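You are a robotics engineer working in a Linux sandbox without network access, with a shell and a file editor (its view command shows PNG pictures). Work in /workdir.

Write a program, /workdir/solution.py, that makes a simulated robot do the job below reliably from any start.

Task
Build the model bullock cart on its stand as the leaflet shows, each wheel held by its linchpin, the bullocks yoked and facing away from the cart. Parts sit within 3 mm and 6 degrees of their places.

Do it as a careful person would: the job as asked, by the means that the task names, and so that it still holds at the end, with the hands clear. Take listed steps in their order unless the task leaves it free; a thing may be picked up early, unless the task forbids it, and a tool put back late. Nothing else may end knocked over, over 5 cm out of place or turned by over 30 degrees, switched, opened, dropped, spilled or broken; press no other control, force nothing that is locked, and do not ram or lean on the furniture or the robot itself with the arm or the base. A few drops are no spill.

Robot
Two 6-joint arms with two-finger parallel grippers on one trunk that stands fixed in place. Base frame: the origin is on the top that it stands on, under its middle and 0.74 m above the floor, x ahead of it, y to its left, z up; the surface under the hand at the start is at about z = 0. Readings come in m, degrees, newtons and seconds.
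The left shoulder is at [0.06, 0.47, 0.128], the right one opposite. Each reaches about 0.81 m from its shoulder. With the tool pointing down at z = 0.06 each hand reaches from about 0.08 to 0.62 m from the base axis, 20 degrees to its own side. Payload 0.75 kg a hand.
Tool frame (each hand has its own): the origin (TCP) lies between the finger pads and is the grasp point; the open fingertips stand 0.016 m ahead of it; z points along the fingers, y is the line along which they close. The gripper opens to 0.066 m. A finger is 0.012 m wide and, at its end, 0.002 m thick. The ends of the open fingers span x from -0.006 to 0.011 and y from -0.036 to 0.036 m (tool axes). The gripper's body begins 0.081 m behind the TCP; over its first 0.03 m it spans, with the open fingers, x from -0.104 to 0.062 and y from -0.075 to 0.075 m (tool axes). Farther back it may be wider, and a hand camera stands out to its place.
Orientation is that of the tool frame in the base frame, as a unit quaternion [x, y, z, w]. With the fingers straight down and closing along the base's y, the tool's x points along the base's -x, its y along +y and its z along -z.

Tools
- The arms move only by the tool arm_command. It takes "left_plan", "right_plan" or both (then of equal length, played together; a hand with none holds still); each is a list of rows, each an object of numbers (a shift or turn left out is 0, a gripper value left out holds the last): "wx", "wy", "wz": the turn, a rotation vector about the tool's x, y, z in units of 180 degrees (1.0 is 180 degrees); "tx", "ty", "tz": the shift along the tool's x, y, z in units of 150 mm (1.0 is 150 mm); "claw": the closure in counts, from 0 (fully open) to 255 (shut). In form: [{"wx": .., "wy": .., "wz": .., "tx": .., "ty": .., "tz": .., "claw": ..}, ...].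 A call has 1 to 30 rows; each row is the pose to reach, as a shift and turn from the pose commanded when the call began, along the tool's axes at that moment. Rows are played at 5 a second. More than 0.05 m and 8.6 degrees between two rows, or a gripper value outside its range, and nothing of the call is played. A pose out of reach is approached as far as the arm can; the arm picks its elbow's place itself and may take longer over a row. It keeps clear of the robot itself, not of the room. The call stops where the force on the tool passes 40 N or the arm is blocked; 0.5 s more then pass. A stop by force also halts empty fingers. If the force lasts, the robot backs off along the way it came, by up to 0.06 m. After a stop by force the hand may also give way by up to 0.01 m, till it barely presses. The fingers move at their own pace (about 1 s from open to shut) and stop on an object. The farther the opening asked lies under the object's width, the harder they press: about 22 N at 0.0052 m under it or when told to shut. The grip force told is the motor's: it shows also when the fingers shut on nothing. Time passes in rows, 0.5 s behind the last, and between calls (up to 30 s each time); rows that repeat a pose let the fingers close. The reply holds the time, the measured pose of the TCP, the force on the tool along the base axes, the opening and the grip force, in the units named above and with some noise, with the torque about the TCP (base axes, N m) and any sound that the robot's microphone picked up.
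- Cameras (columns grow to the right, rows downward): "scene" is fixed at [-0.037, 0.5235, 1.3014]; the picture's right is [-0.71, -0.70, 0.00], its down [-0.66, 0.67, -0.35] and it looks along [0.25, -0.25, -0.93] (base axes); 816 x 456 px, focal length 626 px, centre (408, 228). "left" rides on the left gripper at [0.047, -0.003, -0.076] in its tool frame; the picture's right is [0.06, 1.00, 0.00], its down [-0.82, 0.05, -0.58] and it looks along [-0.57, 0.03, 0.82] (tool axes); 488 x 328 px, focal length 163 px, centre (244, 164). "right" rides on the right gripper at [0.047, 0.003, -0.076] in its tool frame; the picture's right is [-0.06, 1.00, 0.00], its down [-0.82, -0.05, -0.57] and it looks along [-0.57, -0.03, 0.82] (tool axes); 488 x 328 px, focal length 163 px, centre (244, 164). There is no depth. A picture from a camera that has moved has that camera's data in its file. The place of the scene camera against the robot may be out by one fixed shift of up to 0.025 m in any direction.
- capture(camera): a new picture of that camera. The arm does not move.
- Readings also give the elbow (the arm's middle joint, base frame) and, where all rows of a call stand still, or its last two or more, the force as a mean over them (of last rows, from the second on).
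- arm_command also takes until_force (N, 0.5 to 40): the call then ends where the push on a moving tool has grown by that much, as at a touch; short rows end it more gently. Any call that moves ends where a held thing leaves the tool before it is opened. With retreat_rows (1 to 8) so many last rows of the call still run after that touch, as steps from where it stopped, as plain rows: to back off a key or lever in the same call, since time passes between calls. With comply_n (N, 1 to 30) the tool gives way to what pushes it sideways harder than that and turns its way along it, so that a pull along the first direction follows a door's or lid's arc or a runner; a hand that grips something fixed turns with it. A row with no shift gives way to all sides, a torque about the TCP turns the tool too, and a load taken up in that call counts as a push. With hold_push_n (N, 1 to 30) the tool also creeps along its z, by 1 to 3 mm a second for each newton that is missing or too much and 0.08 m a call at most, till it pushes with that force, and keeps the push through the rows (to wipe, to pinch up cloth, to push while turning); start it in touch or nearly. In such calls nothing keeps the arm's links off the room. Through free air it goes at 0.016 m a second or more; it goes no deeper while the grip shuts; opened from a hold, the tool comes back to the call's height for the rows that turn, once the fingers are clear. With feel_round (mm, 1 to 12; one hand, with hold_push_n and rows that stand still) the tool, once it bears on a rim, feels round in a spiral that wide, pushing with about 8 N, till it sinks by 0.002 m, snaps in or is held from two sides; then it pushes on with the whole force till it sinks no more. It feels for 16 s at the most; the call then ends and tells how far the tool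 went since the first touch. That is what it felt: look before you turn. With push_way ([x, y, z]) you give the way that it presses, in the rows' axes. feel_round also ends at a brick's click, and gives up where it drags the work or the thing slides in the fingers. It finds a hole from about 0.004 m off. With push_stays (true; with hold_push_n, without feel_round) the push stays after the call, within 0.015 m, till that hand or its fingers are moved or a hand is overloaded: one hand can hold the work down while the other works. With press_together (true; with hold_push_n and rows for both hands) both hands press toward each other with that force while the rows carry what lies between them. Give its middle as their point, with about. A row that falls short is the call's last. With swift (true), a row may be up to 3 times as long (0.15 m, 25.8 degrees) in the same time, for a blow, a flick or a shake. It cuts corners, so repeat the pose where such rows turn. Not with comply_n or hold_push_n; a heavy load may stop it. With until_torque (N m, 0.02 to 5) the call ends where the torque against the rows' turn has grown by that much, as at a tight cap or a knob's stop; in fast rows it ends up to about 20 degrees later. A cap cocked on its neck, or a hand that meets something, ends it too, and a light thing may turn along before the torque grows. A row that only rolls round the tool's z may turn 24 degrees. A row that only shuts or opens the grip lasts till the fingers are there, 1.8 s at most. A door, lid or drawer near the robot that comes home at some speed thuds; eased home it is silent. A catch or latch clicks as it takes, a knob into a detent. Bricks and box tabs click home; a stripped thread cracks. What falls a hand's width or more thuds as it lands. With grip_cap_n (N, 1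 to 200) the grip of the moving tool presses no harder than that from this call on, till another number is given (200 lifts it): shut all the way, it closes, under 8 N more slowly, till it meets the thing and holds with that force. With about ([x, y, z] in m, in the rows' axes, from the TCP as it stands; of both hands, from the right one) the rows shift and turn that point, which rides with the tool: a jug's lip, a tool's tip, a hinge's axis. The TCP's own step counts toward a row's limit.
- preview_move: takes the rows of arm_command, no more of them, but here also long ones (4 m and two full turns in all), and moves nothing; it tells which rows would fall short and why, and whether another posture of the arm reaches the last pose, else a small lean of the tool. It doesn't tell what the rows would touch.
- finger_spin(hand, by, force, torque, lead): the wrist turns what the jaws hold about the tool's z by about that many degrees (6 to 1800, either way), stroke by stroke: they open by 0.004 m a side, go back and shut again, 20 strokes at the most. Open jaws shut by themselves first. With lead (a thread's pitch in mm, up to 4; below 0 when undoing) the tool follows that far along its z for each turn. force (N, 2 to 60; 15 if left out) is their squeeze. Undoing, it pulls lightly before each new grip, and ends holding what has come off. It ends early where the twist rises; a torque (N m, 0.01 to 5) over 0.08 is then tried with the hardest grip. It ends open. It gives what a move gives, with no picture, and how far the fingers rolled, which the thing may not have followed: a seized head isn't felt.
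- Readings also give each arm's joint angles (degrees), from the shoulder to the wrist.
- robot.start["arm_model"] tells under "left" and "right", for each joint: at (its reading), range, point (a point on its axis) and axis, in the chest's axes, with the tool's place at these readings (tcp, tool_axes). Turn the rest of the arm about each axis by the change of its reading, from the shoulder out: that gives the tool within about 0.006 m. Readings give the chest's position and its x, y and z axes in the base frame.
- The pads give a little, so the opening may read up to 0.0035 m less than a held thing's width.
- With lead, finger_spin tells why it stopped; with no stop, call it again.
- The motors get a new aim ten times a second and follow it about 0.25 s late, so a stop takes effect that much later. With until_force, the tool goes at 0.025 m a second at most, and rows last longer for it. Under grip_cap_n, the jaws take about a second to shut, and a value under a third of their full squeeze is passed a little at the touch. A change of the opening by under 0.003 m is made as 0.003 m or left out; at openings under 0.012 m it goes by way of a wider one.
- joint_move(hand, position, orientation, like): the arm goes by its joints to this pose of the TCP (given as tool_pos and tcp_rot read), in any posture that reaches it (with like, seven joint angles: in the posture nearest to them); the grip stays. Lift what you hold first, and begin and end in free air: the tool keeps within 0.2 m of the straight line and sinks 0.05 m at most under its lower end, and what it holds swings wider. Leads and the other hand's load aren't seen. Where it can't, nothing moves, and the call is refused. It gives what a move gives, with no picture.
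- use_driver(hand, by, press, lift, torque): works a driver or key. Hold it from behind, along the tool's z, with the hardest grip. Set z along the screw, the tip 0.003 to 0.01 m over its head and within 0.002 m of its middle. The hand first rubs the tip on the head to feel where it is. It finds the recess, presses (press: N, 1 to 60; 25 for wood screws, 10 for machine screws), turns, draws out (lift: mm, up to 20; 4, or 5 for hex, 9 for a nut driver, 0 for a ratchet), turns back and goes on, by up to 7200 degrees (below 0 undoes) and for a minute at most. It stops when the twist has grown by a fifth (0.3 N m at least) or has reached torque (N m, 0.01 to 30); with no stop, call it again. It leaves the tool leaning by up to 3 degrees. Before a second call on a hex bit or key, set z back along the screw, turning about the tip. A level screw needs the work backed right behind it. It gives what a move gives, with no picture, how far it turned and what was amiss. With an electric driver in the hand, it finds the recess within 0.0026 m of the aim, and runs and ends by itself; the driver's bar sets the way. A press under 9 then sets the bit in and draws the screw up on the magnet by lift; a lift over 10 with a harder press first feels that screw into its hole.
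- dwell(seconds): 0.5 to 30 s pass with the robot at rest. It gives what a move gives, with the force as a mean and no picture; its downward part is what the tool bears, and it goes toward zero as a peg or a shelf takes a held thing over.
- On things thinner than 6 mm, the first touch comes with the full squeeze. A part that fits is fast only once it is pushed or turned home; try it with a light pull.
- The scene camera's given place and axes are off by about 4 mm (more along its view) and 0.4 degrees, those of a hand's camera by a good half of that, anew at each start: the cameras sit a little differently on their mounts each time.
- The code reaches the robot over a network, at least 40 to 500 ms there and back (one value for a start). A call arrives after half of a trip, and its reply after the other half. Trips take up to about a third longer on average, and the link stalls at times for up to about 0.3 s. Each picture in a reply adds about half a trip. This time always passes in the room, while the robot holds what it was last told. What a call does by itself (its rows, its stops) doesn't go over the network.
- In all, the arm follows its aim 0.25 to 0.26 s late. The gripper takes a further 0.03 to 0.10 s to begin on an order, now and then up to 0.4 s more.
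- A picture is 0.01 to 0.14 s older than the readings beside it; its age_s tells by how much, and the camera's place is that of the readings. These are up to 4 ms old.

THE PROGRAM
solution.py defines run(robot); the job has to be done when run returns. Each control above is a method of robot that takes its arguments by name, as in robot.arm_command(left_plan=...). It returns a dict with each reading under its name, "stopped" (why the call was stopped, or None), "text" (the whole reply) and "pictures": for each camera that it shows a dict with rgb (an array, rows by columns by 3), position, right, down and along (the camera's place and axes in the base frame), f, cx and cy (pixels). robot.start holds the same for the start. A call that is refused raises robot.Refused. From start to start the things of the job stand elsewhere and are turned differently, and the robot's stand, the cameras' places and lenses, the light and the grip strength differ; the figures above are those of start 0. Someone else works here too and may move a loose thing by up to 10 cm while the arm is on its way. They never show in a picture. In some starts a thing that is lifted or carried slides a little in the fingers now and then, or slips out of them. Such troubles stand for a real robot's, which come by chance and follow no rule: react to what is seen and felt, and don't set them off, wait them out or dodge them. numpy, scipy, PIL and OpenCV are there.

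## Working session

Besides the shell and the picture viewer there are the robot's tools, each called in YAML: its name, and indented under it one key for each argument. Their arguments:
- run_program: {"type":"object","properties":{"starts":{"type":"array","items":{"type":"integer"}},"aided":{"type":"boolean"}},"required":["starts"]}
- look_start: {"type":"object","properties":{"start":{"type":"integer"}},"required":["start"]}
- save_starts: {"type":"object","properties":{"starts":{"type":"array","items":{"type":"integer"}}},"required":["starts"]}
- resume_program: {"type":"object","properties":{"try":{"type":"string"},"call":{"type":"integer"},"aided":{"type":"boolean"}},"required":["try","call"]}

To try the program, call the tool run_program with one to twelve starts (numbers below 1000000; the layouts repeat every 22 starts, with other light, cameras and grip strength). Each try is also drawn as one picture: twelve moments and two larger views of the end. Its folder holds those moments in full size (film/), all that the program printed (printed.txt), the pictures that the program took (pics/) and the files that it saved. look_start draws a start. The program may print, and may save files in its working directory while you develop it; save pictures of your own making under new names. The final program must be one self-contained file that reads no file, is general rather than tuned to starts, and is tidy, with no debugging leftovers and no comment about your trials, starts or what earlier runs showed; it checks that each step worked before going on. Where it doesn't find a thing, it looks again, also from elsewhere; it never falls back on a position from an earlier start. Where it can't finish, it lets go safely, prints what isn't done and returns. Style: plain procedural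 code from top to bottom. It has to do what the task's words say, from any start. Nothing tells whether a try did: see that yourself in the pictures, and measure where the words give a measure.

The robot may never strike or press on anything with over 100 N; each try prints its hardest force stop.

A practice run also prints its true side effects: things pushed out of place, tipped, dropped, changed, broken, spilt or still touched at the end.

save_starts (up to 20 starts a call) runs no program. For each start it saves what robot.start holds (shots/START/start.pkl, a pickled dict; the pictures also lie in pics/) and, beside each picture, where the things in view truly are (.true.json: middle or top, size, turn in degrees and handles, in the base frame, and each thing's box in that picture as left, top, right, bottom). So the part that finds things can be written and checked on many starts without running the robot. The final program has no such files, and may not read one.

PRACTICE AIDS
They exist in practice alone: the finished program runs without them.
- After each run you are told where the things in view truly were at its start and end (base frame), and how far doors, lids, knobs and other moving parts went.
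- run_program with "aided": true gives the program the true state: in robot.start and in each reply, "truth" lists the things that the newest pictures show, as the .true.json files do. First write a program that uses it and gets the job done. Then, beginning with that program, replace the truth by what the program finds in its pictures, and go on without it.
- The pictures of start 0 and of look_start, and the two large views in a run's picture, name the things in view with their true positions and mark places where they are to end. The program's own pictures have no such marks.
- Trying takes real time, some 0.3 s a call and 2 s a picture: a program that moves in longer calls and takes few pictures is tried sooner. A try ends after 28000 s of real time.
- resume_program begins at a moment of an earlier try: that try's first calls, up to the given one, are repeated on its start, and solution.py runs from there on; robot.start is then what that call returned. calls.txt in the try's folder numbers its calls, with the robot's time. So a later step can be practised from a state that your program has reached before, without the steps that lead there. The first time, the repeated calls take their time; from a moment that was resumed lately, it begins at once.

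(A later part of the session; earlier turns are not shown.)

```bash
cd /workdir; ls; wc -l src/*.py dev/*.py
```

```text
dev
pics
runs
shots
solution.py
src
start0
w
   188 src/p1_geometry.py
   117 src/p2_shapes.py
   261 src/p3_edges.py
   142 src/p4_filter.py
   252 src/p5_motion.py
   169 src/p6_looking.py
   223 src/p7_planning.py
   179 src/p8_actions.py
    25 dev/ba.py
    80 dev/ba2.py
    71 dev/ba3.py
     9 dev/c1.py
     6 dev/c2.py
    14 dev/c3.py
    18 dev/c4.py
    15 dev/c5.py
     8 dev/c6.py
    38 dev/cal.py
    71 dev/drv.py
    91 dev/harness.py
    35 dev/kin.py
    32 dev/lib.py
    14 dev/models.py
    55 dev/par.py
    18 dev/rect.py
    21 dev/t1.py
    13 dev/t2.py
    25 dev/t3.py
    24 dev/t4.py
    14 dev/t5.py
    17 dev/t6.py
     7 dev/t7.py
    17 dev/t8.py
    18 dev/t9.py
   132 dev/vis.py
  2419 total
```

```bash
cd /workdir; cat src/p1*.py src/p2*.py
```

```text
import itertools
from types import SimpleNamespace as Record

import cv2
import numpy as np
from numpy.linalg import inv, norm
from scipy.spatial import cKDTree
from scipy.spatial.transform import Rotation

# ---------------------------------------------------------------- poses

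MM, DEG = 1e-3, np.pi / 180
X, Y, Z = np.eye(3)


def frame(place=(0, 0, 0), axes=np.eye(3)):
    pose = np.eye(4)
    pose[:3, :3], pose[:3, 3] = axes, place
    return pose


def turn(axis, angle):
    return frame(axes=cv2.Rodrigues(np.asarray(axis, float) * angle)[0])


def from_twist(twist):
    return frame(twist[:3], cv2.Rodrigues(np.array(twist[3:], float))[0])


def to_twist(pose):
    return np.r_[pose[:3, 3], Rotation.from_matrix(pose[:3, :3]).as_rotvec()]


def adjoint(pose):
    """Carries a twist from the pose's own axes into its parent's."""
    out = np.kron(np.eye(2), pose[:3, :3])
    out[:3, 3:] = np.cross(pose[:3, 3], pose[:3, :3].T).T
    return out


def apply(pose, points):
    return np.asarray(points) @ pose[:3, :3].T + pose[:3, 3]


def unit(vector):
    return vector / (norm(vector, axis=-1, keepdims=True) + 1e-12)


def spread(mm, degrees):
    """The covariance of a twist with these standard deviations."""
    return np.diag(np.r_[np.broadcast_to(mm, 3) * MM, np.broadcast_to(degrees, 3) * DEG] ** 2)


# ---------------------------------------------------------------- arm kinematics

SHOULDER = {"left": np.array([0.06, 0.47, 0.128]), "right": np.array([0.06, -0.47, 0.128])}
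UPPER_ARM, FOREARM, HAND_LENGTH = np.array([0.06, 0, 0.3]), 0.3, 0.1997
FLANGE = turn(Y, np.pi / 2)[:3, :3]


def linkage(side, q):
    """The tool's pose, and a point on and the direction of each joint's axis."""
    axes, directions = np.eye(3), []
    points = [SHOULDER[side]]
    links = (0 * X, UPPER_ARM, FOREARM * X, 0 * X, 0 * X, HAND_LENGTH * X)
    for angle, axis, link in zip(q, (Z, Y, Y, X, Y, X), links):
        directions.append(axes @ axis)
        axes = axes @ cv2.Rodrigues(axis * angle)[0]
        points.append(points[-1] + axes @ link)
    return frame(points[-1], axes @ FLANGE), np.array(points[:-1]), np.array(directions)


def tool_at(side, q):
    return linkage(side, q)[0]


def jacobian(side, q):
    """The tool's twist, in its own axes, for a turn of each joint."""
    tool, points, directions = linkage(side, q)
    axes = tool[:3, :3]
    return np.hstack([np.cross(directions, tool[:3, 3] - points) @ axes, directions @ axes]).T


def joints_at(side, tool):
    """Elbow-up joint angles for one tool pose or an array of them."""
    tx, ty, tz, place = (tool[..., :3, k] for k in range(4))
    wrist = place - HAND_LENGTH * tz - SHOULDER[side]
    far, upper = norm(wrist, axis=-1), norm(UPPER_ARM)
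    rise = np.arcsin(wrist[..., 2] / far)
    at_shoulder = np.arccos(np.clip((upper**2 + far**2 - FOREARM**2) / (2 * upper * far), -1, 1))
    at_wrist = np.arccos(np.clip((FOREARM**2 + far**2 - upper**2) / (2 * FOREARM * far), -1, 1))
    waist, pitch = np.arctan2(wrist[..., 1], wrist[..., 0]), at_wrist - rise
    shoulder = np.arctan2(UPPER_ARM[2], UPPER_ARM[0]) - rise - at_shoulder
    along = np.stack([np.cos(waist) * np.cos(pitch), np.sin(waist) * np.cos(pitch), -np.sin(pitch)], -1)
    across = np.stack([-np.sin(waist), np.cos(waist), 0 * waist], -1)
    roll = np.arctan2((across * tz).sum(-1), (np.cross(across, along) * tz).sum(-1))
    bend = np.arccos(np.clip((along * tz).sum(-1), -1, 1))
    spin = np.arctan2((along * ty).sum(-1), -(along * tx).sum(-1))
    return np.stack([waist, shoulder, pitch - shoulder, roll, bend, spin], -1)


# ---------------------------------------------------------------- convex solids
# A solid is given, in millimetres, as a stack of rings with equally many corners.


def box(x0, x1, y0, y1, z0, z1):
    return np.array([[(x0, y0, z), (x1, y0, z), (x1, y1, z), (x0, y1, z)] for z in (z0, z1)], float)


def lathe(outline, at=(0, 0, 0), axis=2, corners=20):
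    """A round solid from (radius, height) pairs."""
    a = np.arange(corners) * 2 * np.pi / corners
    rings = np.array([np.c_[r * np.cos(a), r * np.sin(a), np.full(corners, h)] for r, h in outline])
    return np.roll(rings, axis + 1, -1) + at


def egg(at, radii, pitch=0):
    a = np.linspace(0.2, np.pi - 0.2, 8)
    ball = lathe(zip(np.sin(a), -np.cos(a)), axis=0, corners=14)
    return apply(turn(Y, pitch * DEG), ball * radii) + at


def rod(start, end, start_radius, end_radius):
    way = np.subtract(end, start)
    axes = Rotation.align_vectors([way], [Z])[0].as_matrix()
    return apply(frame(start, axes), lathe([(start_radius, 0), (end_radius, norm(way))], corners=8))


def convex(rings):
    """The planes of a solid, and its edges with the normals of the faces at either side."""
    here = np.asarray(rings, float) * MM
    beside = np.roll(here, -1, 1)
    count, corners = here.shape[:2]
    middle = here.mean((0, 1))
    normals = np.vstack([np.cross(beside[1:] - here[:-1], here[1:] - beside[:-1]).reshape(-1, 3),
                         np.cross(here, beside).sum(1)[[0, -1]]])
    on_face = np.vstack([(here[1:] + here[:-1] + beside[1:] + beside[:-1]).reshape(-1, 3) / 4,
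                         here.mean(1)[[0, -1]]])
    normals = unit(normals) * np.sign(((on_face - middle) * normals).sum(1))[:, None]
    sides = np.arange((count - 1) * corners).reshape(-1, corners)
    faces = np.vstack([np.full(corners, sides.size), sides, np.full(corners, sides.size + 1)])
    return Record(rings=here, normals=normals, offsets=(normals * on_face).sum(1),
                  middle=middle, radius=norm(here - middle, axis=2).max(),
                  starts=np.vstack([here.reshape(-1, 3), here[:-1].reshape(-1, 3)]),
                  ends=np.vstack([beside.reshape(-1, 3), here[1:].reshape(-1, 3)]),
                  face_a=normals[np.r_[faces[:-1].ravel(), sides.ravel()]],
                  face_b=normals[np.r_[faces[1:].ravel(), np.roll(sides, 1, 1).ravel()]])


def surface_points(rings, spacing):
    """Points that cover the surface of a solid."""
    ends = [np.broadcast_to(rings[k].mean(0), rings[:1].shape) for k in (0, -1)]
    grid = np.vstack([ends[0], rings, ends[1]])
    grid = np.hstack([grid, grid[:, :1]])
    for _ in range(2):
        steps = np.ceil(norm(np.diff(grid, axis=0), axis=2).max(1) / spacing).astype(int)
        strips = [np.linspace(a, b, n, endpoint=False) for a, b, n in zip(grid, grid[1:], steps)]
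        grid = np.vstack(strips + [grid[-1:]]).swapaxes(0, 1)
    points = grid.reshape(-1, 3)
    return points[np.unique(np.round(points / spacing * 1.3), axis=0, return_index=True)[1]]


SMOOTH, CREASE, MOUTH = range(3)


def shape(*pieces):
    """A rigid shape from (paint, rings, holes...) pieces. One without paint only blocks the view."""
    solids, edges = [], []
    for paint, rings, *holes in pieces:
        solid = convex(rings)
        solid.paint, solid.holes = paint, [convex(hole) for hole in holes]
        solids.append(solid)
        for body in ([solid] + solid.holes if paint else []):
            faces = np.array([body.face_a, body.face_b])
            kind = np.where(faces.prod(0).sum(1) < 0.6, CREASE, SMOOTH)
            on_surface = ((body.starts + body.ends) / 2 @ solid.normals.T - solid.offsets).max(1) > -0.05 * MM
            if body is not solid:
                kind[:] = MOUTH
                faces *= np.where(abs(faces @ body.normals[-1]) > 0.9, 1, -1)[..., None]
            columns = body.starts, body.ends, *faces, kind, np.full(len(kind), paint)
            edges.append([column[on_surface] for column in columns])
    starts, ends, face_a, face_b, kind, paint = map(np.concatenate, zip(*edges))
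    middles, radii = np.array([s.middle for s in solids]), np.array([s.radius for s in solids])
    corners = np.vstack([s.rings.reshape(-1, 3) for s in solids])
    middle = (corners.min(0) + corners.max(0)) / 2
    return Record(solids=solids, middles=middles, radii=radii, corners=corners, middle=middle,
                  radius=norm(corners - middle, axis=1).max(), starts=starts, ends=ends,
                  face_a=face_a, face_b=face_b, kind=kind, paint=paint)


# ---------------------------------------------------------------- shapes (millimetres)
# The stand's frame is the cart's: x points from the axle to the bullocks and y to the cart's left.

SIDES = (1, -1)
AXLE_X, AXLE_Z, PIN_Y = -65, 58, 60
PEGS_X, YOKE_X = (-88, -45), 97.6


def peg(x, radius, foot, top):
    return "brown", lathe([(radius, foot), (radius, top - 2), (radius - 1, top)], (x, 0, 0))


def spindle(side):
    outline = [(5, 34 * side), (5, 65 * side), (2.6, 70 * side)]
    return "steel", lathe(outline, (AXLE_X, 0, AXLE_Z), axis=1, corners=12)


STAND = shape(
    ("grey", box(-135, 135, -80, 80, 2, 16), *[box(41.4, 102.6, 20.4 * s, 43.6 * s, 8, 16) for s in SIDES]),
    ("black", box(-90, -30, -7.2, 7.2, 16, 50)),
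    ("brown", box(-100, -20, -18, 18, 50, 68)),
    ("brown", box(-73, -57, -34, 34, 50, 67)),
    *[spindle(s) for s in SIDES], *[peg(x, 3.8, 68, 79.5) for x in PEGS_X])
BOARD = shape(("pine", box(-140, 140, -130, 130, 0, 14)))
LEAFLET = shape(("white", apply(turn(Y, 35.8 * DEG), box(-2, 0, -210, 210, 0, 326))))
WHEEL = shape(
    ("tyre", lathe([(40, -4), (40, 4)], corners=48), lathe([(33, -4), (33, 4)], corners=48)),
    ("", lathe([(32, -1.5), (32, 1.5)])),
    ("red", lathe([(10.4, -10), (10.4, 10)]), lathe([(5.3, -10), (5.3, 10)])))
PIN = shape(
    ("brass", lathe([(0.5, 0), (1.15, 2.2), (1.15, 12.7)])),
    ("brass", lathe([(2.75, 12.7), (2.75, 19.9)])),
    ("brass", lathe([(2.9, 19.9), (6, 23), (6, 34.1), (3.1, 37.1)])))
DOLL = shape(
    ("green", lathe([(5.8, 0), (7, 1.4), (7, 22.5), (6.5, 25), (3.8, 28.3)])),
    ("skin", egg((0, 0, 32.6), (5.7, 5.9, 5.9), 90)),
    ("green", egg((0, 0, 37.5), (3.6, 6.7, 6.7), 90)))
YOKE = shape(
    ("orange", box(-6.5, 6.5, -50, 50, 0, 10), lathe([(4, 0), (4, 10)])),
    *[("orange", egg((0, 51 * s, 5), (5.5, 5.3, 5.2))) for s in SIDES])
BED = shape(
    ("yellow", box(-125, 0, -28, 28, 0, 12), *[box(-117.8, -32.3, 18.9 * s, 25.1 * s, 4, 12) for s in SIDES],
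     *[lathe([(4.7, 0), (4.7, 12)], (x, 0, 0)) for x in PEGS_X], lathe([(7.7, 4), (7.7, 12)], (-14, 0, 0))),
    ("yellow", box(-1, 106.3, -5.9, 5.9, 0.2, 11.9)),
    peg(YOKE_X, 3.5, 12, 26.1))
RAIL = shape(
    ("blue", box(-46.1, 46.1, -2.35, 2.35, 36, 42.7)),
    ("blue", box(-42, 42, -2.35, 2.35, 0.2, 12.1)),
    *[("blue", box(x - 2.9, x + 2.9, -1.8, 1.8, 12.1, 36)) for x in np.linspace(-38.4, 38.4, 7)])


def bullock(coat):
    pieces = [("green", box(-29.8, 29.8, -11, 11, 0.2, 7.4)),
              ("pink", egg((-8.2, 0, 55.2), (13.1, 13.2, 14.3))),
              (coat, egg((-3.9, 0, 51.9), (32.2, 12.6, 16.3))),
              (coat, egg((4.1, 0, 69), (8, 6.1, 8.1))),
              (coat, egg((26, 0, 60.1), (14.9, 7.6, 11.2))),
              (coat, egg((45.1, 0, 64.1), (11.9, 7.2, 7.9), 35)),
              (coat, rod((-33, 0, 55.7), (-38.7, 0, 44.9), 1.1, 1.1)),
              (coat, rod((-38.7, 0, 44.9), (-37.8, 0, 27.4), 1.1, 1.1))]
    for s in SIDES:
        pieces += [(coat, rod((x, 5.9 * s, 7.4), (x, 6.5 * s, 46), 2.8, 4.4)) for x in (-23.9, 17.4)]
        pieces += [(coat, egg((40.1, 9.6 * s, 66), (1.5, 3.9, 2))),
                   ("orange", rod((41.2, 3 * s, 68.2), (41.1, 8 * s, 76.8), 2.1, 1.6)),
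                   ("orange", rod((41.1, 8 * s, 76.8), (42.1, 6 * s, 86), 1.6, 0.6))]
    return shape(*pieces)


# The hand, in the tool's frame. The middle of a fingertip's edge is at TIP.
TIP = np.array([3.7, 0, 15.7])


def finger_ring(z, outer=None):
    back = TIP[2] - z
    near, far, inner, outer = -1.4 - 0.36 * back, 8.9 + 0.19 * back, 0.1 * back - 0.1, outer or 0.8 + 0.48 * back
    return [(near, inner, z), (far, inner, z), (far, outer, z), (near, outer, z)]


FINGER_END = np.array([finger_ring(TIP[2]), finger_ring(-25)])
FINGER_ROOT = [np.array([finger_ring(-25), finger_ring(-42, 25), finger_ring(-58, 25)]),
               lathe([(10, 7.3), (10, 26.5)], (16, 0, -50.5), axis=1, corners=12), box(-19, 18.5, 7.6, 26, -81, -57)]
PALM = [box(-25, 20, -78, 78, -103, -74), box(-105, -25, -22, 22, -135, -88), box(-32, 32, -32, 32, -200, -103)]
CAMERA_BOX = box(20, 60, -12, 12, -111, -74)


def hand_shape(gap):
    pieces = [("black", FINGER_END)] + [("", rings) for rings in FINGER_ROOT]
    fingers = [(paint, (rings + Y * gap / 2 / MM) * (1, s, 1)) for s in SIDES for paint, rings in pieces]
    return shape(*fingers, *[("", rings) for rings in PALM])


def balls(solids, spacing, radius):
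    """Balls (x, y, z, radius) in metres that cover some solids."""
    points = np.vstack([surface_points(rings, spacing) for rings in solids])
    return np.c_[points, np.full(len(points), radius)] * MM


FINGER_BALLS = np.vstack([balls([np.array([finger_ring(TIP[2]), finger_ring(0)])], 3, 0),
                          balls([np.array([finger_ring(0), finger_ring(-25)])], 5, 1.5), balls(FINGER_ROOT, 12, 5)])
PALM_BALLS = balls(PALM + [CAMERA_BOX], 20, 10)
BASE_BALLS = balls([lathe([(105, 0), (105, 8)]), lathe([(85, 8), (85, 95)]), lathe([(50, 95), (50, 180)])], 7, 0)


def hand_balls(gap):
    finger = FINGER_BALLS + (0, gap / 2, 0, 0)
    return np.vstack([finger, finger * (1, -1, 1, 1), PALM_BALLS])


def skin(form):
    """Balls that cover a shape, closer together on its small solids and along its sharp edges."""
    sharp = form.kind == CREASE
    lines = [np.linspace(a, b, int(norm(a - b) / (2 * MM)), endpoint=False)
             for a, b in zip(form.starts[sharp], form.ends[sharp])]
    faces = [balls([solid.rings / MM], np.clip(solid.radius / MM / 12, 2.5, 7), 0) for solid in form.solids]
    return np.vstack(faces + [np.c_[line, np.zeros(len(line))] for line in lines])
```

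```bash
cd /workdir; cat src/p3*.py src/p4*.py
```

```text
# ---------------------------------------------------------------- fitting a shape to a picture
# In this part a "pose" is that of a shape in the camera's frame.

OUTW,W0,W1,W2,BD,NP,N0,N1,GAIN,SEP,K0,K1,CF,CRW,V0,V1,V2=.6,.3,.4,.3,3,110,1500,240,70,.35,5,3,.4,.5,.4,.4,.2
INW,SH,BG=.8,1.25,.35
MG0,MG1=.02,.4
# Ranges of hue (degrees), richness and brightness within which a pixel shows a paint.
# Richness is the saturation, raised toward yellow because glare shifts warm colours that way.
RED, DARK = ((-10, 12), (0.42, 9), (0.18, 2)), ((-999, 999), (-1, 0.5), (-1, 0.42))
PAINTS = {
    "red": [RED], "black": [DARK], "tyre": [RED, ((-999, 999), (-1, 0.55), (-1, 0.55))],
    "orange": [((10, 31), (0.62, 9), (0.3, 2)), ((17, 36), (0.38, 9), (0.88, 2))],
    "brass": [((26, 63), (0.7, 9), (0.25, 2))],
    "yellow": [((33, 66), (0.7, 9), (0.2, 2))],
    "green": [((85, 150), (0.6, 9), (0.12, 2))],
    "blue": [((210, 255), (0.5, 9), (0.12, 2))],
    "pink": [((-35, -8), (0.35, 9), (0.2, 2))],
    "pine": [((29, 90), (0.17, 0.7), (0.2, 2))],
    "brown": [((13, 34), (0.2, 0.8), (0.12, 2))],
    "white": [((-999, 999), (-1, 0.35), (0.42, 2))],
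    "grey": [((-999, 999), (-1, 0.28), (0.15, 2))],
}


def remembered(function):
    """Makes a function of a picture keep its results with that picture."""
    def lookup(picture, *more):
        if (function, *more) not in picture.kept:
            picture.kept[(function, *more)] = function(picture, *more)
        return picture.kept[(function, *more)]
    return lookup


@remembered
def colour_levels(picture):
    hue, saturation, value = cv2.split(cv2.cvtColor(picture.rgb / 255, cv2.COLOR_RGB2HSV))
    hue = (hue + 80) % 360 - 80
    return hue, saturation * (1 + 0.05 * np.clip(hue - 30, 0, 30)), value


@remembered
def likeness(picture, paint, blur=0):
    """For each pixel, how well its colour suits the paint, from 0 to 1."""
    if blur:
        return cv2.GaussianBlur(likeness(picture, paint), (0, 0), blur)
    best = 0
    for ranges in PAINTS[paint]:
        like = 1
        for level, (low, high), soft in zip(colour_levels(picture), ranges, (6, 0.18, 0.12)):
            like = like * np.clip(0.5 + np.minimum(level - low, high - level) / soft, 0, 1)
        best = np.maximum(best, like)
    return best


@remembered
def edge_maps(picture, blur=0):
    """For eight directions, one below the other, how near each pixel is to an edge that faces that way."""
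    if blur:
        grown = cv2.dilate(edge_maps(picture), np.ones((2 * blur - 1, 2 * blur - 1)))
        return cv2.GaussianBlur(grown, (0, 0), 0.7 * blur)
    dx, dy = (cv2.Sobel(picture.rgb, -1, k, 1 - k, scale=0.057) for k in (1, 0))
    xx, xy, yy = (cv2.transform(product, np.ones((1, 3))) for product in (dx * dx, dx * dy, dy * dy))
    peak = cv2.dilate(xx + yy, np.ones((3, 3))) + 1e-3
    ways = np.array([(np.cos(a) ** 2, np.sin(2 * a), np.sin(a) ** 2) for a in np.arange(8) * np.pi / 8], np.float32)
    return np.vstack(np.tensordot(ways, [xx, xy, yy] / peak, 1) ** 2 * np.clip((peak**0.5 - 2) / 6, 0, 1))


def pixels(picture, points):
    return points[..., :2] / np.maximum(points[..., 2:], 1e-3) * picture.f + picture.centre


def in_frame(picture, uv, border=3):
    return ((uv > border) & (uv < np.array(picture.rgb.shape[1::-1]) - border)).all(-1)


def read_at(image, uv):
    return cv2.remap(image, uv.astype(np.float32), None, cv2.INTER_LINEAR, borderMode=cv2.BORDER_REPLICATE)


def crossing(solid, eye, rays, grown):
    """Where rays enter and leave a solid, as fractions of their length."""
    slope = rays @ solid.normals.T + 1e-13
    at = (solid.offsets + grown - solid.normals @ eye) / slope
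    return np.where(slope < 0, at, -9).max(1), np.where(slope > 0, at, 9).min(1)


def hidden(form, pose, points, halo=0.0):
    """Which points lie behind a shape, or within an angle of its outline."""
    eye, rays = -pose[:3, 3] @ pose[:3, :3], points @ pose[:3, :3]
    length, middles = norm(rays, axis=1), form.middles - eye
    distance, ahead = norm(middles, axis=1), unit(rays) @ middles.T
    grown = distance * halo if halo else np.full(len(distance), -0.15 * MM)
    nearest = np.clip(ahead, 0, length[:, None])
    close = distance**2 - 2 * nearest * ahead + nearest**2 < (form.radii + 2 * abs(grown)) ** 2
    behind = np.zeros(len(points), bool)
    for k in np.flatnonzero(close.any(0)):
        solid, i = form.solids[k], np.flatnonzero(close[:, k] & ~behind)
        enter, leave = crossing(solid, eye, rays[i], grown[k])
        leave = np.minimum(leave, 1 - (0.2 * MM + 3 * max(grown[k], 0)) / length[i])
        hit = (enter < leave) & (leave > 0)
        for hole in solid.holes:
            opens, closes = crossing(hole, eye, rays[i], abs(grown[k]) + 0.01 * MM)
            hit &= (opens > enter) | (closes < leave)
        behind[i[hit]] = True
    return behind


def outline(picture, form, pose, blockers):
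    """Points, some pixels apart, along the edges of a shape that the camera sees."""
    step = 1.5 if form.radius < 0.03 else 2.5
    to_eye = -pose[:3, 3] @ pose[:3, :3] - form.starts
    seen_a, seen_b = (to_eye * form.face_a).sum(1) > 0, (to_eye * form.face_b).sum(1) > 0
    rim = seen_a != seen_b
    starts, ends = apply(pose, form.starts), apply(pose, form.ends)
    edge = np.flatnonzero((rim | (form.kind != SMOOTH) & seen_a) & (np.maximum(starts[:, 2], ends[:, 2]) > 0.02))
    a, b = starts[edge], ends[edge]
    cut = a + (b - a) * ((0.02 - a[:, 2:]) / (b[:, 2:] - a[:, 2:] + 1e-12))
    a, b = np.where(a[:, 2:] < 0.02, cut, a), np.where(b[:, 2:] < 0.02, cut, b)
    run = pixels(picture, b) - pixels(picture, a)
    marks = np.r_[0, np.cumsum(norm(run, axis=1))]
    along = np.arange(step / 2, marks[-1], step)
    i = np.searchsorted(marks, along) - 1
    part = ((along - marks[i]) / (marks[i + 1] - marks[i]))[:, None]
    points = a[i] + (b - a)[i] * part * a[i, 2:] / (part * a[i, 2:] + (1 - part) * b[i, 2:])
    keep = np.flatnonzero(in_frame(picture, pixels(picture, points)))
    keep = keep[~hidden(form, pose, points[keep])]
    for other, where in blockers:
        keep = keep[~hidden(other, where, points[keep], 1.5 / picture.f)]
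    points, edge, normal = points[keep], edge[i[keep]], unit(run[i[keep]])[:, ::-1] * (1, -1)
    slope = np.c_[normal, -(normal * points[:, :2]).sum(1) / points[:, 2]] * picture.f / points[:, 2:]
    slope = slope @ pose[:3, :3]
    outward = np.where((slope * (form.face_a + form.face_b)[edge]).sum(1) < 0, -1, 1)[:, None]
    slope = np.c_[slope, np.cross(apply(inv(pose), points), slope)] * outward
    uv, normal, outer = pixels(picture, points), normal * outward, rim[edge]
    beyond = np.c_[(uv + 2 * normal - picture.centre) / picture.f, np.ones(len(uv))]
    outer[outer] = ~hidden(form, pose, beyond[outer])
    return Record(points=points, uv=uv, normal=normal, slope=slope, rim=rim[edge], outer=outer,
                  paint=form.paint[edge], edge=edge, weight=np.where(outer | (form.kind[edge] == MOUTH), 1, 0.3))


def across(edges, offsets, aside=0.0):
    """Pixel positions on lines across the edges."""
    start = edges.uv + aside * edges.normal[:, ::-1] * (1, -1)
    return start[:, None] + np.asarray(offsets)[:, None] * edges.normal[:, None]


def paint_merit(picture, edges, uv, blur=0):
    """How well the colours on either side of each edge point would suit it at some pixel positions."""
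    merit, step = np.full(uv.shape[:2], 0.7), edges.normal[:, None] * (1.5 + 0.6 * blur)
    for paint in PAINTS.keys() & set(edges.paint):
        i = edges.paint == paint
        inside, outside = (read_at(likeness(picture, paint, 0.6 * blur), uv[i] + s * step[i]) for s in (-1, 1))
        merit[i] = np.where(edges.outer[i, None], inside * (1 - OUTW * outside), INW * np.maximum(inside, outside))
    return merit


def merits(picture, edges, poses, blur):
    """How well an outline lies on the picture after each of some motions in the camera's frame."""
    uv = pixels(picture, np.einsum("kij,nj->nki", poses[:, :3, :3], edges.points, optimize=True) + poses[:, :3, 3])
    layer = np.rint(np.arctan2(*edges.normal.T[::-1]) / np.pi * 8) % 8
    sharp = read_at(edge_maps(picture, blur), uv + np.outer(layer, (0, len(picture.rgb)))[:, None])
    colour = paint_merit(picture, edges, uv, blur)
    merit = np.where(in_frame(picture, uv, 0), W0 * sharp + W1 * sharp * colour + W2 * colour, 0.3)
    return np.average(merit, 0, edges.weight)


def motions(pose, about, twists):
    """Twists of a shape about one of its points, as motions in the camera's frame."""
    moves = np.tile(frame(), (len(twists), 1, 1))
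    moves[:, :3, :3], moves[:, :3, 3] = Rotation.from_rotvec(twists[:, 3:]).as_matrix(), twists[:, :3]
    return pose @ frame(about) @ moves @ inv(pose @ frame(about))


def thinned(edges, count):
    step = len(edges.uv) // count + 1
    return Record(**{name: column[::step] for name, column in vars(edges).items()})


def rough_fits(picture, form, pose, doubt, blockers):
    """A few poses within the doubt that suit the picture, from a search that narrows step by step."""
    carry, chance = adjoint(frame(-form.middle)), np.random.default_rng(0)
    root = np.linalg.cholesky(carry @ doubt @ carry.T + 1e-14 * np.eye(6))
    first = outline(picture, form, pose, blockers)
    to_pixels = first.slope @ inv(carry) @ root
    wide = np.percentile(norm(to_pixels, axis=1), 75)
    leaders, size = [np.zeros(6)], 1.15
    for stage in range(int(np.clip(np.log2(wide + 0.1) + 2, 2, 6))):
        blur, found = int(np.clip(size * wide / BD, 1, 5)), []
        for leader in leaders:
            start = motions(pose, form.middle, leader[None] @ root.T)[0]
            edges = outline(picture, form, start @ pose, blockers) if stage else first
            if len(edges.uv) < 8:
                continue
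            share, edges = min(edges.weight.sum() / first.weight.sum(), SH), thinned(edges, NP)
            tries = leader + chance.normal(size=(N1 if stage else N0, 6)) * size
            for inner in range(2):
                moves = motions(pose, form.middle, tries @ root.T) @ inv(start)
                score = GAIN * share * (merits(picture, edges, moves, blur) - BG) - 0.5 * (tries**2).sum(1)
                order = np.argsort(-score)[:len(tries) // 20]
                found += zip(score[order], tries[order])
                tries = np.repeat(tries[order], 12, 0) + chance.normal(size=(12 * len(order), 6)) * size * 0.35
        leaders = []
        for _, candidate in sorted(found, key=lambda pair: -pair[0]):
            if all(np.std(to_pixels @ (candidate - other)) > max(SEP * size * wide, 1) for other in leaders):
                leaders.append(candidate)
            if len(leaders) >= (K0 if size * wide > 4 else K1):
                break
        size *= 0.5
    return [move @ pose for move in motions(pose, form.middle, np.reshape(leaders, (-1, 6)) @ root.T)]


def match_edges(picture, edges, reach):
    """For each edge point, how far off the picture's edge is and how far that can be trusted."""
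    offsets = np.arange(-reach - 1, reach + 1.01, 0.25)
    light = sum(read_at(picture.light, across(edges, offsets, aside)) for aside in (-1, 0, 1)) / 3
    change = norm((light[:, 4:] - light[:, :-4]) * 116 * (light.mean(1, keepdims=True) + 0.004) ** -0.55, axis=2)
    offsets, before, here, after = offsets[3:-3], change[:, :-2], change[:, 1:-1], change[:, 2:]
    colour = CF + (1 - CF) * paint_merit(picture, edges, across(edges, offsets))
    merit = ((here >= before) & (here > after)) * np.minimum(here, 25) ** 0.7 * colour * np.exp(-((offsets / reach) ** 2))
    at = np.arange(len(merit)), merit.argmax(1)
    bend = np.minimum(before[at] - 2 * here[at] + after[at], -1e-6)
    trust = np.clip((here[at] - 3) / 9, 0, 1) * (merit[at] > 0)
    return offsets[at[1]] + 0.125 * (before[at] - after[at]) / bend, trust, colour[at]


def crowded(edges):
    """Edge points with a second edge so close beside them that the two blur into one."""
    i, j = cKDTree(edges.uv).query_pairs(3, output_type="ndarray").T
    apart = abs(((edges.uv[i] - edges.uv[j]) * edges.normal[i]).sum(1))
    twin = (abs((edges.normal[i] * edges.normal[j]).sum(1)) > 0.93) & (apart > 0.5) & (apart < 2.3)
    return np.isin(np.arange(len(edges.uv)), np.r_[i[twin], j[twin]])


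def fine_fit(picture, form, pose, expected, doubt, blockers):
    """Least-squares fit of the edges: the pose, its normal equations and how well it is borne out."""
    prior = np.diag(np.full(7, 1 / 0.25**2))
    prior[:6, :6] = inv(doubt + 1e-14 * np.eye(6))
    for reach in (3.5, 2.2, 1.5):
        edges = outline(picture, form, pose, blockers)
        if len(edges.uv) < 12:
            return None
        error, trust, colour = match_edges(picture, edges, reach)
        base = trust * colour * np.where(crowded(edges), 0.3, 2) * np.where(edges.rim, 1, CRW)
        # The seventh unknown is how much fatter the outline looks than it is.
        slope, step = np.c_[edges.slope, edges.rim], np.zeros(7)
        pull = prior @ np.r_[to_twist(inv(expected) @ pose), 0]
        for scale in np.array([2, 1.4, 1, 1]) * reach / 3.2:
            weighted = slope.T * base / (1 + ((error - slope @ step) / scale) ** 2) ** 2
            step = np.linalg.solve(weighted @ slope + prior, weighted @ error - pull)
        anchor, pose = pose, pose @ from_twist(step[:6])
    matrix, vector = weighted @ slope, weighted @ error
    share = matrix[:6, 6] / (matrix[6, 6] + prior[6, 6])
    edges.good = (trust > 0.25) & (abs(error - slope @ step) < 0.8)
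    colour = paint_merit(picture, edges, edges.uv[:, None])[:, 0]
    close = np.minimum(2 * trust, 1) / (1 + ((error - slope @ step) / 0.7) ** 4)
    return Record(pose=pose, anchor=anchor, edges=edges, count=int(edges.good.sum()),
                  matrix=matrix[:6, :6] - np.outer(share, matrix[6, :6]), vector=vector[:6] - share * vector[6],
                  support=np.average(edges.good, weights=edges.weight), colour=np.average(colour, weights=edges.weight),
                  merit=np.average(V0 * close + V1 * close * colour + V2 * colour, weights=edges.weight))


# ---------------------------------------------------------------- what is where
# One Kalman filter holds the pose of every body (hands, cameras, things) and the errors of the
# joint readings. A body's pose is kept in the frame of its parent: a hand, the stand or none.

world = Record()
WOBBLE = spread(0.3, 0.12)


class Body(Record):
    """A record that equals only itself."""
    __eq__, __hash__ = object.__eq__, object.__hash__


def new_states(doubt):
    size = len(world.doubt)
    world.doubt = np.pad(world.doubt, (0, 6))
    world.doubt[size:, size:] = doubt
    return slice(size, size + 6)


def new_body(name, form, pose, doubt, parent=None):
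    body = Body(name=name, form=form, pose=pose, parent=parent, slot=new_states(doubt), side=None, known=True)
    world.bodies.append(body)
    return body


def locate(body):
    """A body's pose in the base frame, and its twist per unit of each state of the filter."""
    above, slope = locate(body.parent) if body.parent else (frame(), np.zeros((6, len(world.doubt))))
    if body.side:
        above = tool_at(body.side, body.joints + body.offsets)
        slope[:, body.offset_slot] = jacobian(body.side, body.joints + body.offsets)
    slope = adjoint(inv(body.pose)) @ slope
    slope[:, body.slot] += np.eye(6)
    return above @ body.pose, slope


def place_of(body):
    return locate(body)[0]


def relative(base, body):
    """As locate, but in the frame of another body."""
    (base_pose, base_slope), (pose, slope) = locate(base), locate(body)
    pose = inv(base_pose) @ pose
    return pose, slope - adjoint(inv(pose)) @ base_slope


def shift_states(change):
    for body in world.bodies:
        body.pose = body.pose @ from_twist(change[body.slot])
        if body.side:
            body.offsets = body.offsets + change[body.offset_slot]


def blend(measure, matrix, vector):
    """Takes in normal equations for a twist; measure() gives that twist and its slope."""
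    done = np.zeros(len(world.doubt))
    for _ in range(3):
        twist, slope = measure()
        gain = world.doubt @ slope.T @ inv(np.eye(6) + matrix @ slope @ world.doubt @ slope.T)
        change = gain @ (vector + matrix @ (slope @ done - twist))
        shift_states(change - done)
        done = change
    doubt = world.doubt - gain @ matrix @ slope @ world.doubt
    world.doubt = (doubt + doubt.T) / 2


def own_doubt(body, doubt, about):
    """A doubt that is given in the frame about, in the body's own frame."""
    carry = adjoint(inv(place_of(body)) @ about)
    return carry @ doubt @ carry.T


def loosen(body, doubt):
    world.doubt[body.slot, body.slot] += doubt


def attach(body, parent):
    """Makes a body, where it is now, ride with a new parent."""
    body.pose, slope = relative(parent, body) if parent else locate(body)
    body.parent = parent
    carry = np.eye(len(world.doubt))
    carry[body.slot] = slope
    world.doubt = carry @ world.doubt @ carry.T


def set_joints(arm, joints):
    """New readings. The part of their error that depends on the posture fades into a new one."""
    kept = np.exp(-abs(joints - arm.joints).sum() / 1.0 - 0.01)
    arm.joints, arm.pose = joints, from_twist(kept * to_twist(arm.pose))
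    world.doubt[arm.slot] *= kept
    world.doubt[:, arm.slot] *= kept
    world.doubt[arm.slot, arm.slot] += (1 - kept**2) * WOBBLE


def take_fit(picture, body, fit):
    """Takes a fit into the filter, trusting it no further than the model and the lens allow."""
    middle = fit.edges.points.mean(0)
    distance = norm(middle) / MM
    sight = frame(middle, Rotation.align_vectors([middle], [Z])[0].as_matrix())
    carry = adjoint(inv(fit.anchor) @ sight)
    floor = carry @ spread(distance * np.array([6e-4, 6e-4, 2e-3]), 0.08) @ carry.T
    weight = 1 / (1 + fit.count / 300)
    soften = inv(np.eye(6) + weight * fit.matrix @ floor) * weight

    def measure():
        pose, slope = relative(picture.arm.camera, body)
        return to_twist(inv(fit.anchor) @ pose), slope

    blend(measure, soften @ fit.matrix, soften @ fit.vector)


def blockers_in(picture, but):
    """The shapes, with their poses in the camera's frame, that may hide the body but."""
    view = inv(place_of(picture.arm.camera))
    return [(body.form, view @ place_of(body)) for body in world.bodies
            if body.form and body.known and body is not but]


def best_fit(picture, form, expected, doubt, blockers):
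    """The best fit of a shape within a doubt, or None if too little of it would be in view."""
    edges = outline(picture, form, expected, blockers)
    if len(edges.uv) < 10:
        return None
    wide = np.percentile(((edges.slope @ doubt) * edges.slope).sum(1), 90) ** 0.5
    starts = [expected] * int(wide < 3) + (rough_fits(picture, form, expected, doubt, blockers) if wide > 0.8 else [])
    fits = [fit for fit in (fine_fit(picture, form, start, expected, doubt, blockers) for start in starts) if fit]
    for fit in fits:
        off = to_twist(inv(expected @ frame(form.middle)) @ fit.pose @ frame(form.middle))
        off = adjoint(frame(form.middle)) @ off
        fit.surprise = off @ np.linalg.solve(doubt + spread(0.1, 0.05), off)
        fit.score = (fit.merit - BG) * min(fit.edges.weight.sum() / edges.weight.sum(), SH) - fit.surprise / 300
    return max(fits, key=lambda fit: fit.score, default=None)


def fit_body(picture, body, extra=0):
    """Fits a body near where the filter expects it, give or take an extra doubt."""
    expected, slope = relative(picture.arm.camera, body)
    return best_fit(picture, body.form, expected, slope @ world.doubt @ slope.T + extra, blockers_in(picture, body))
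```

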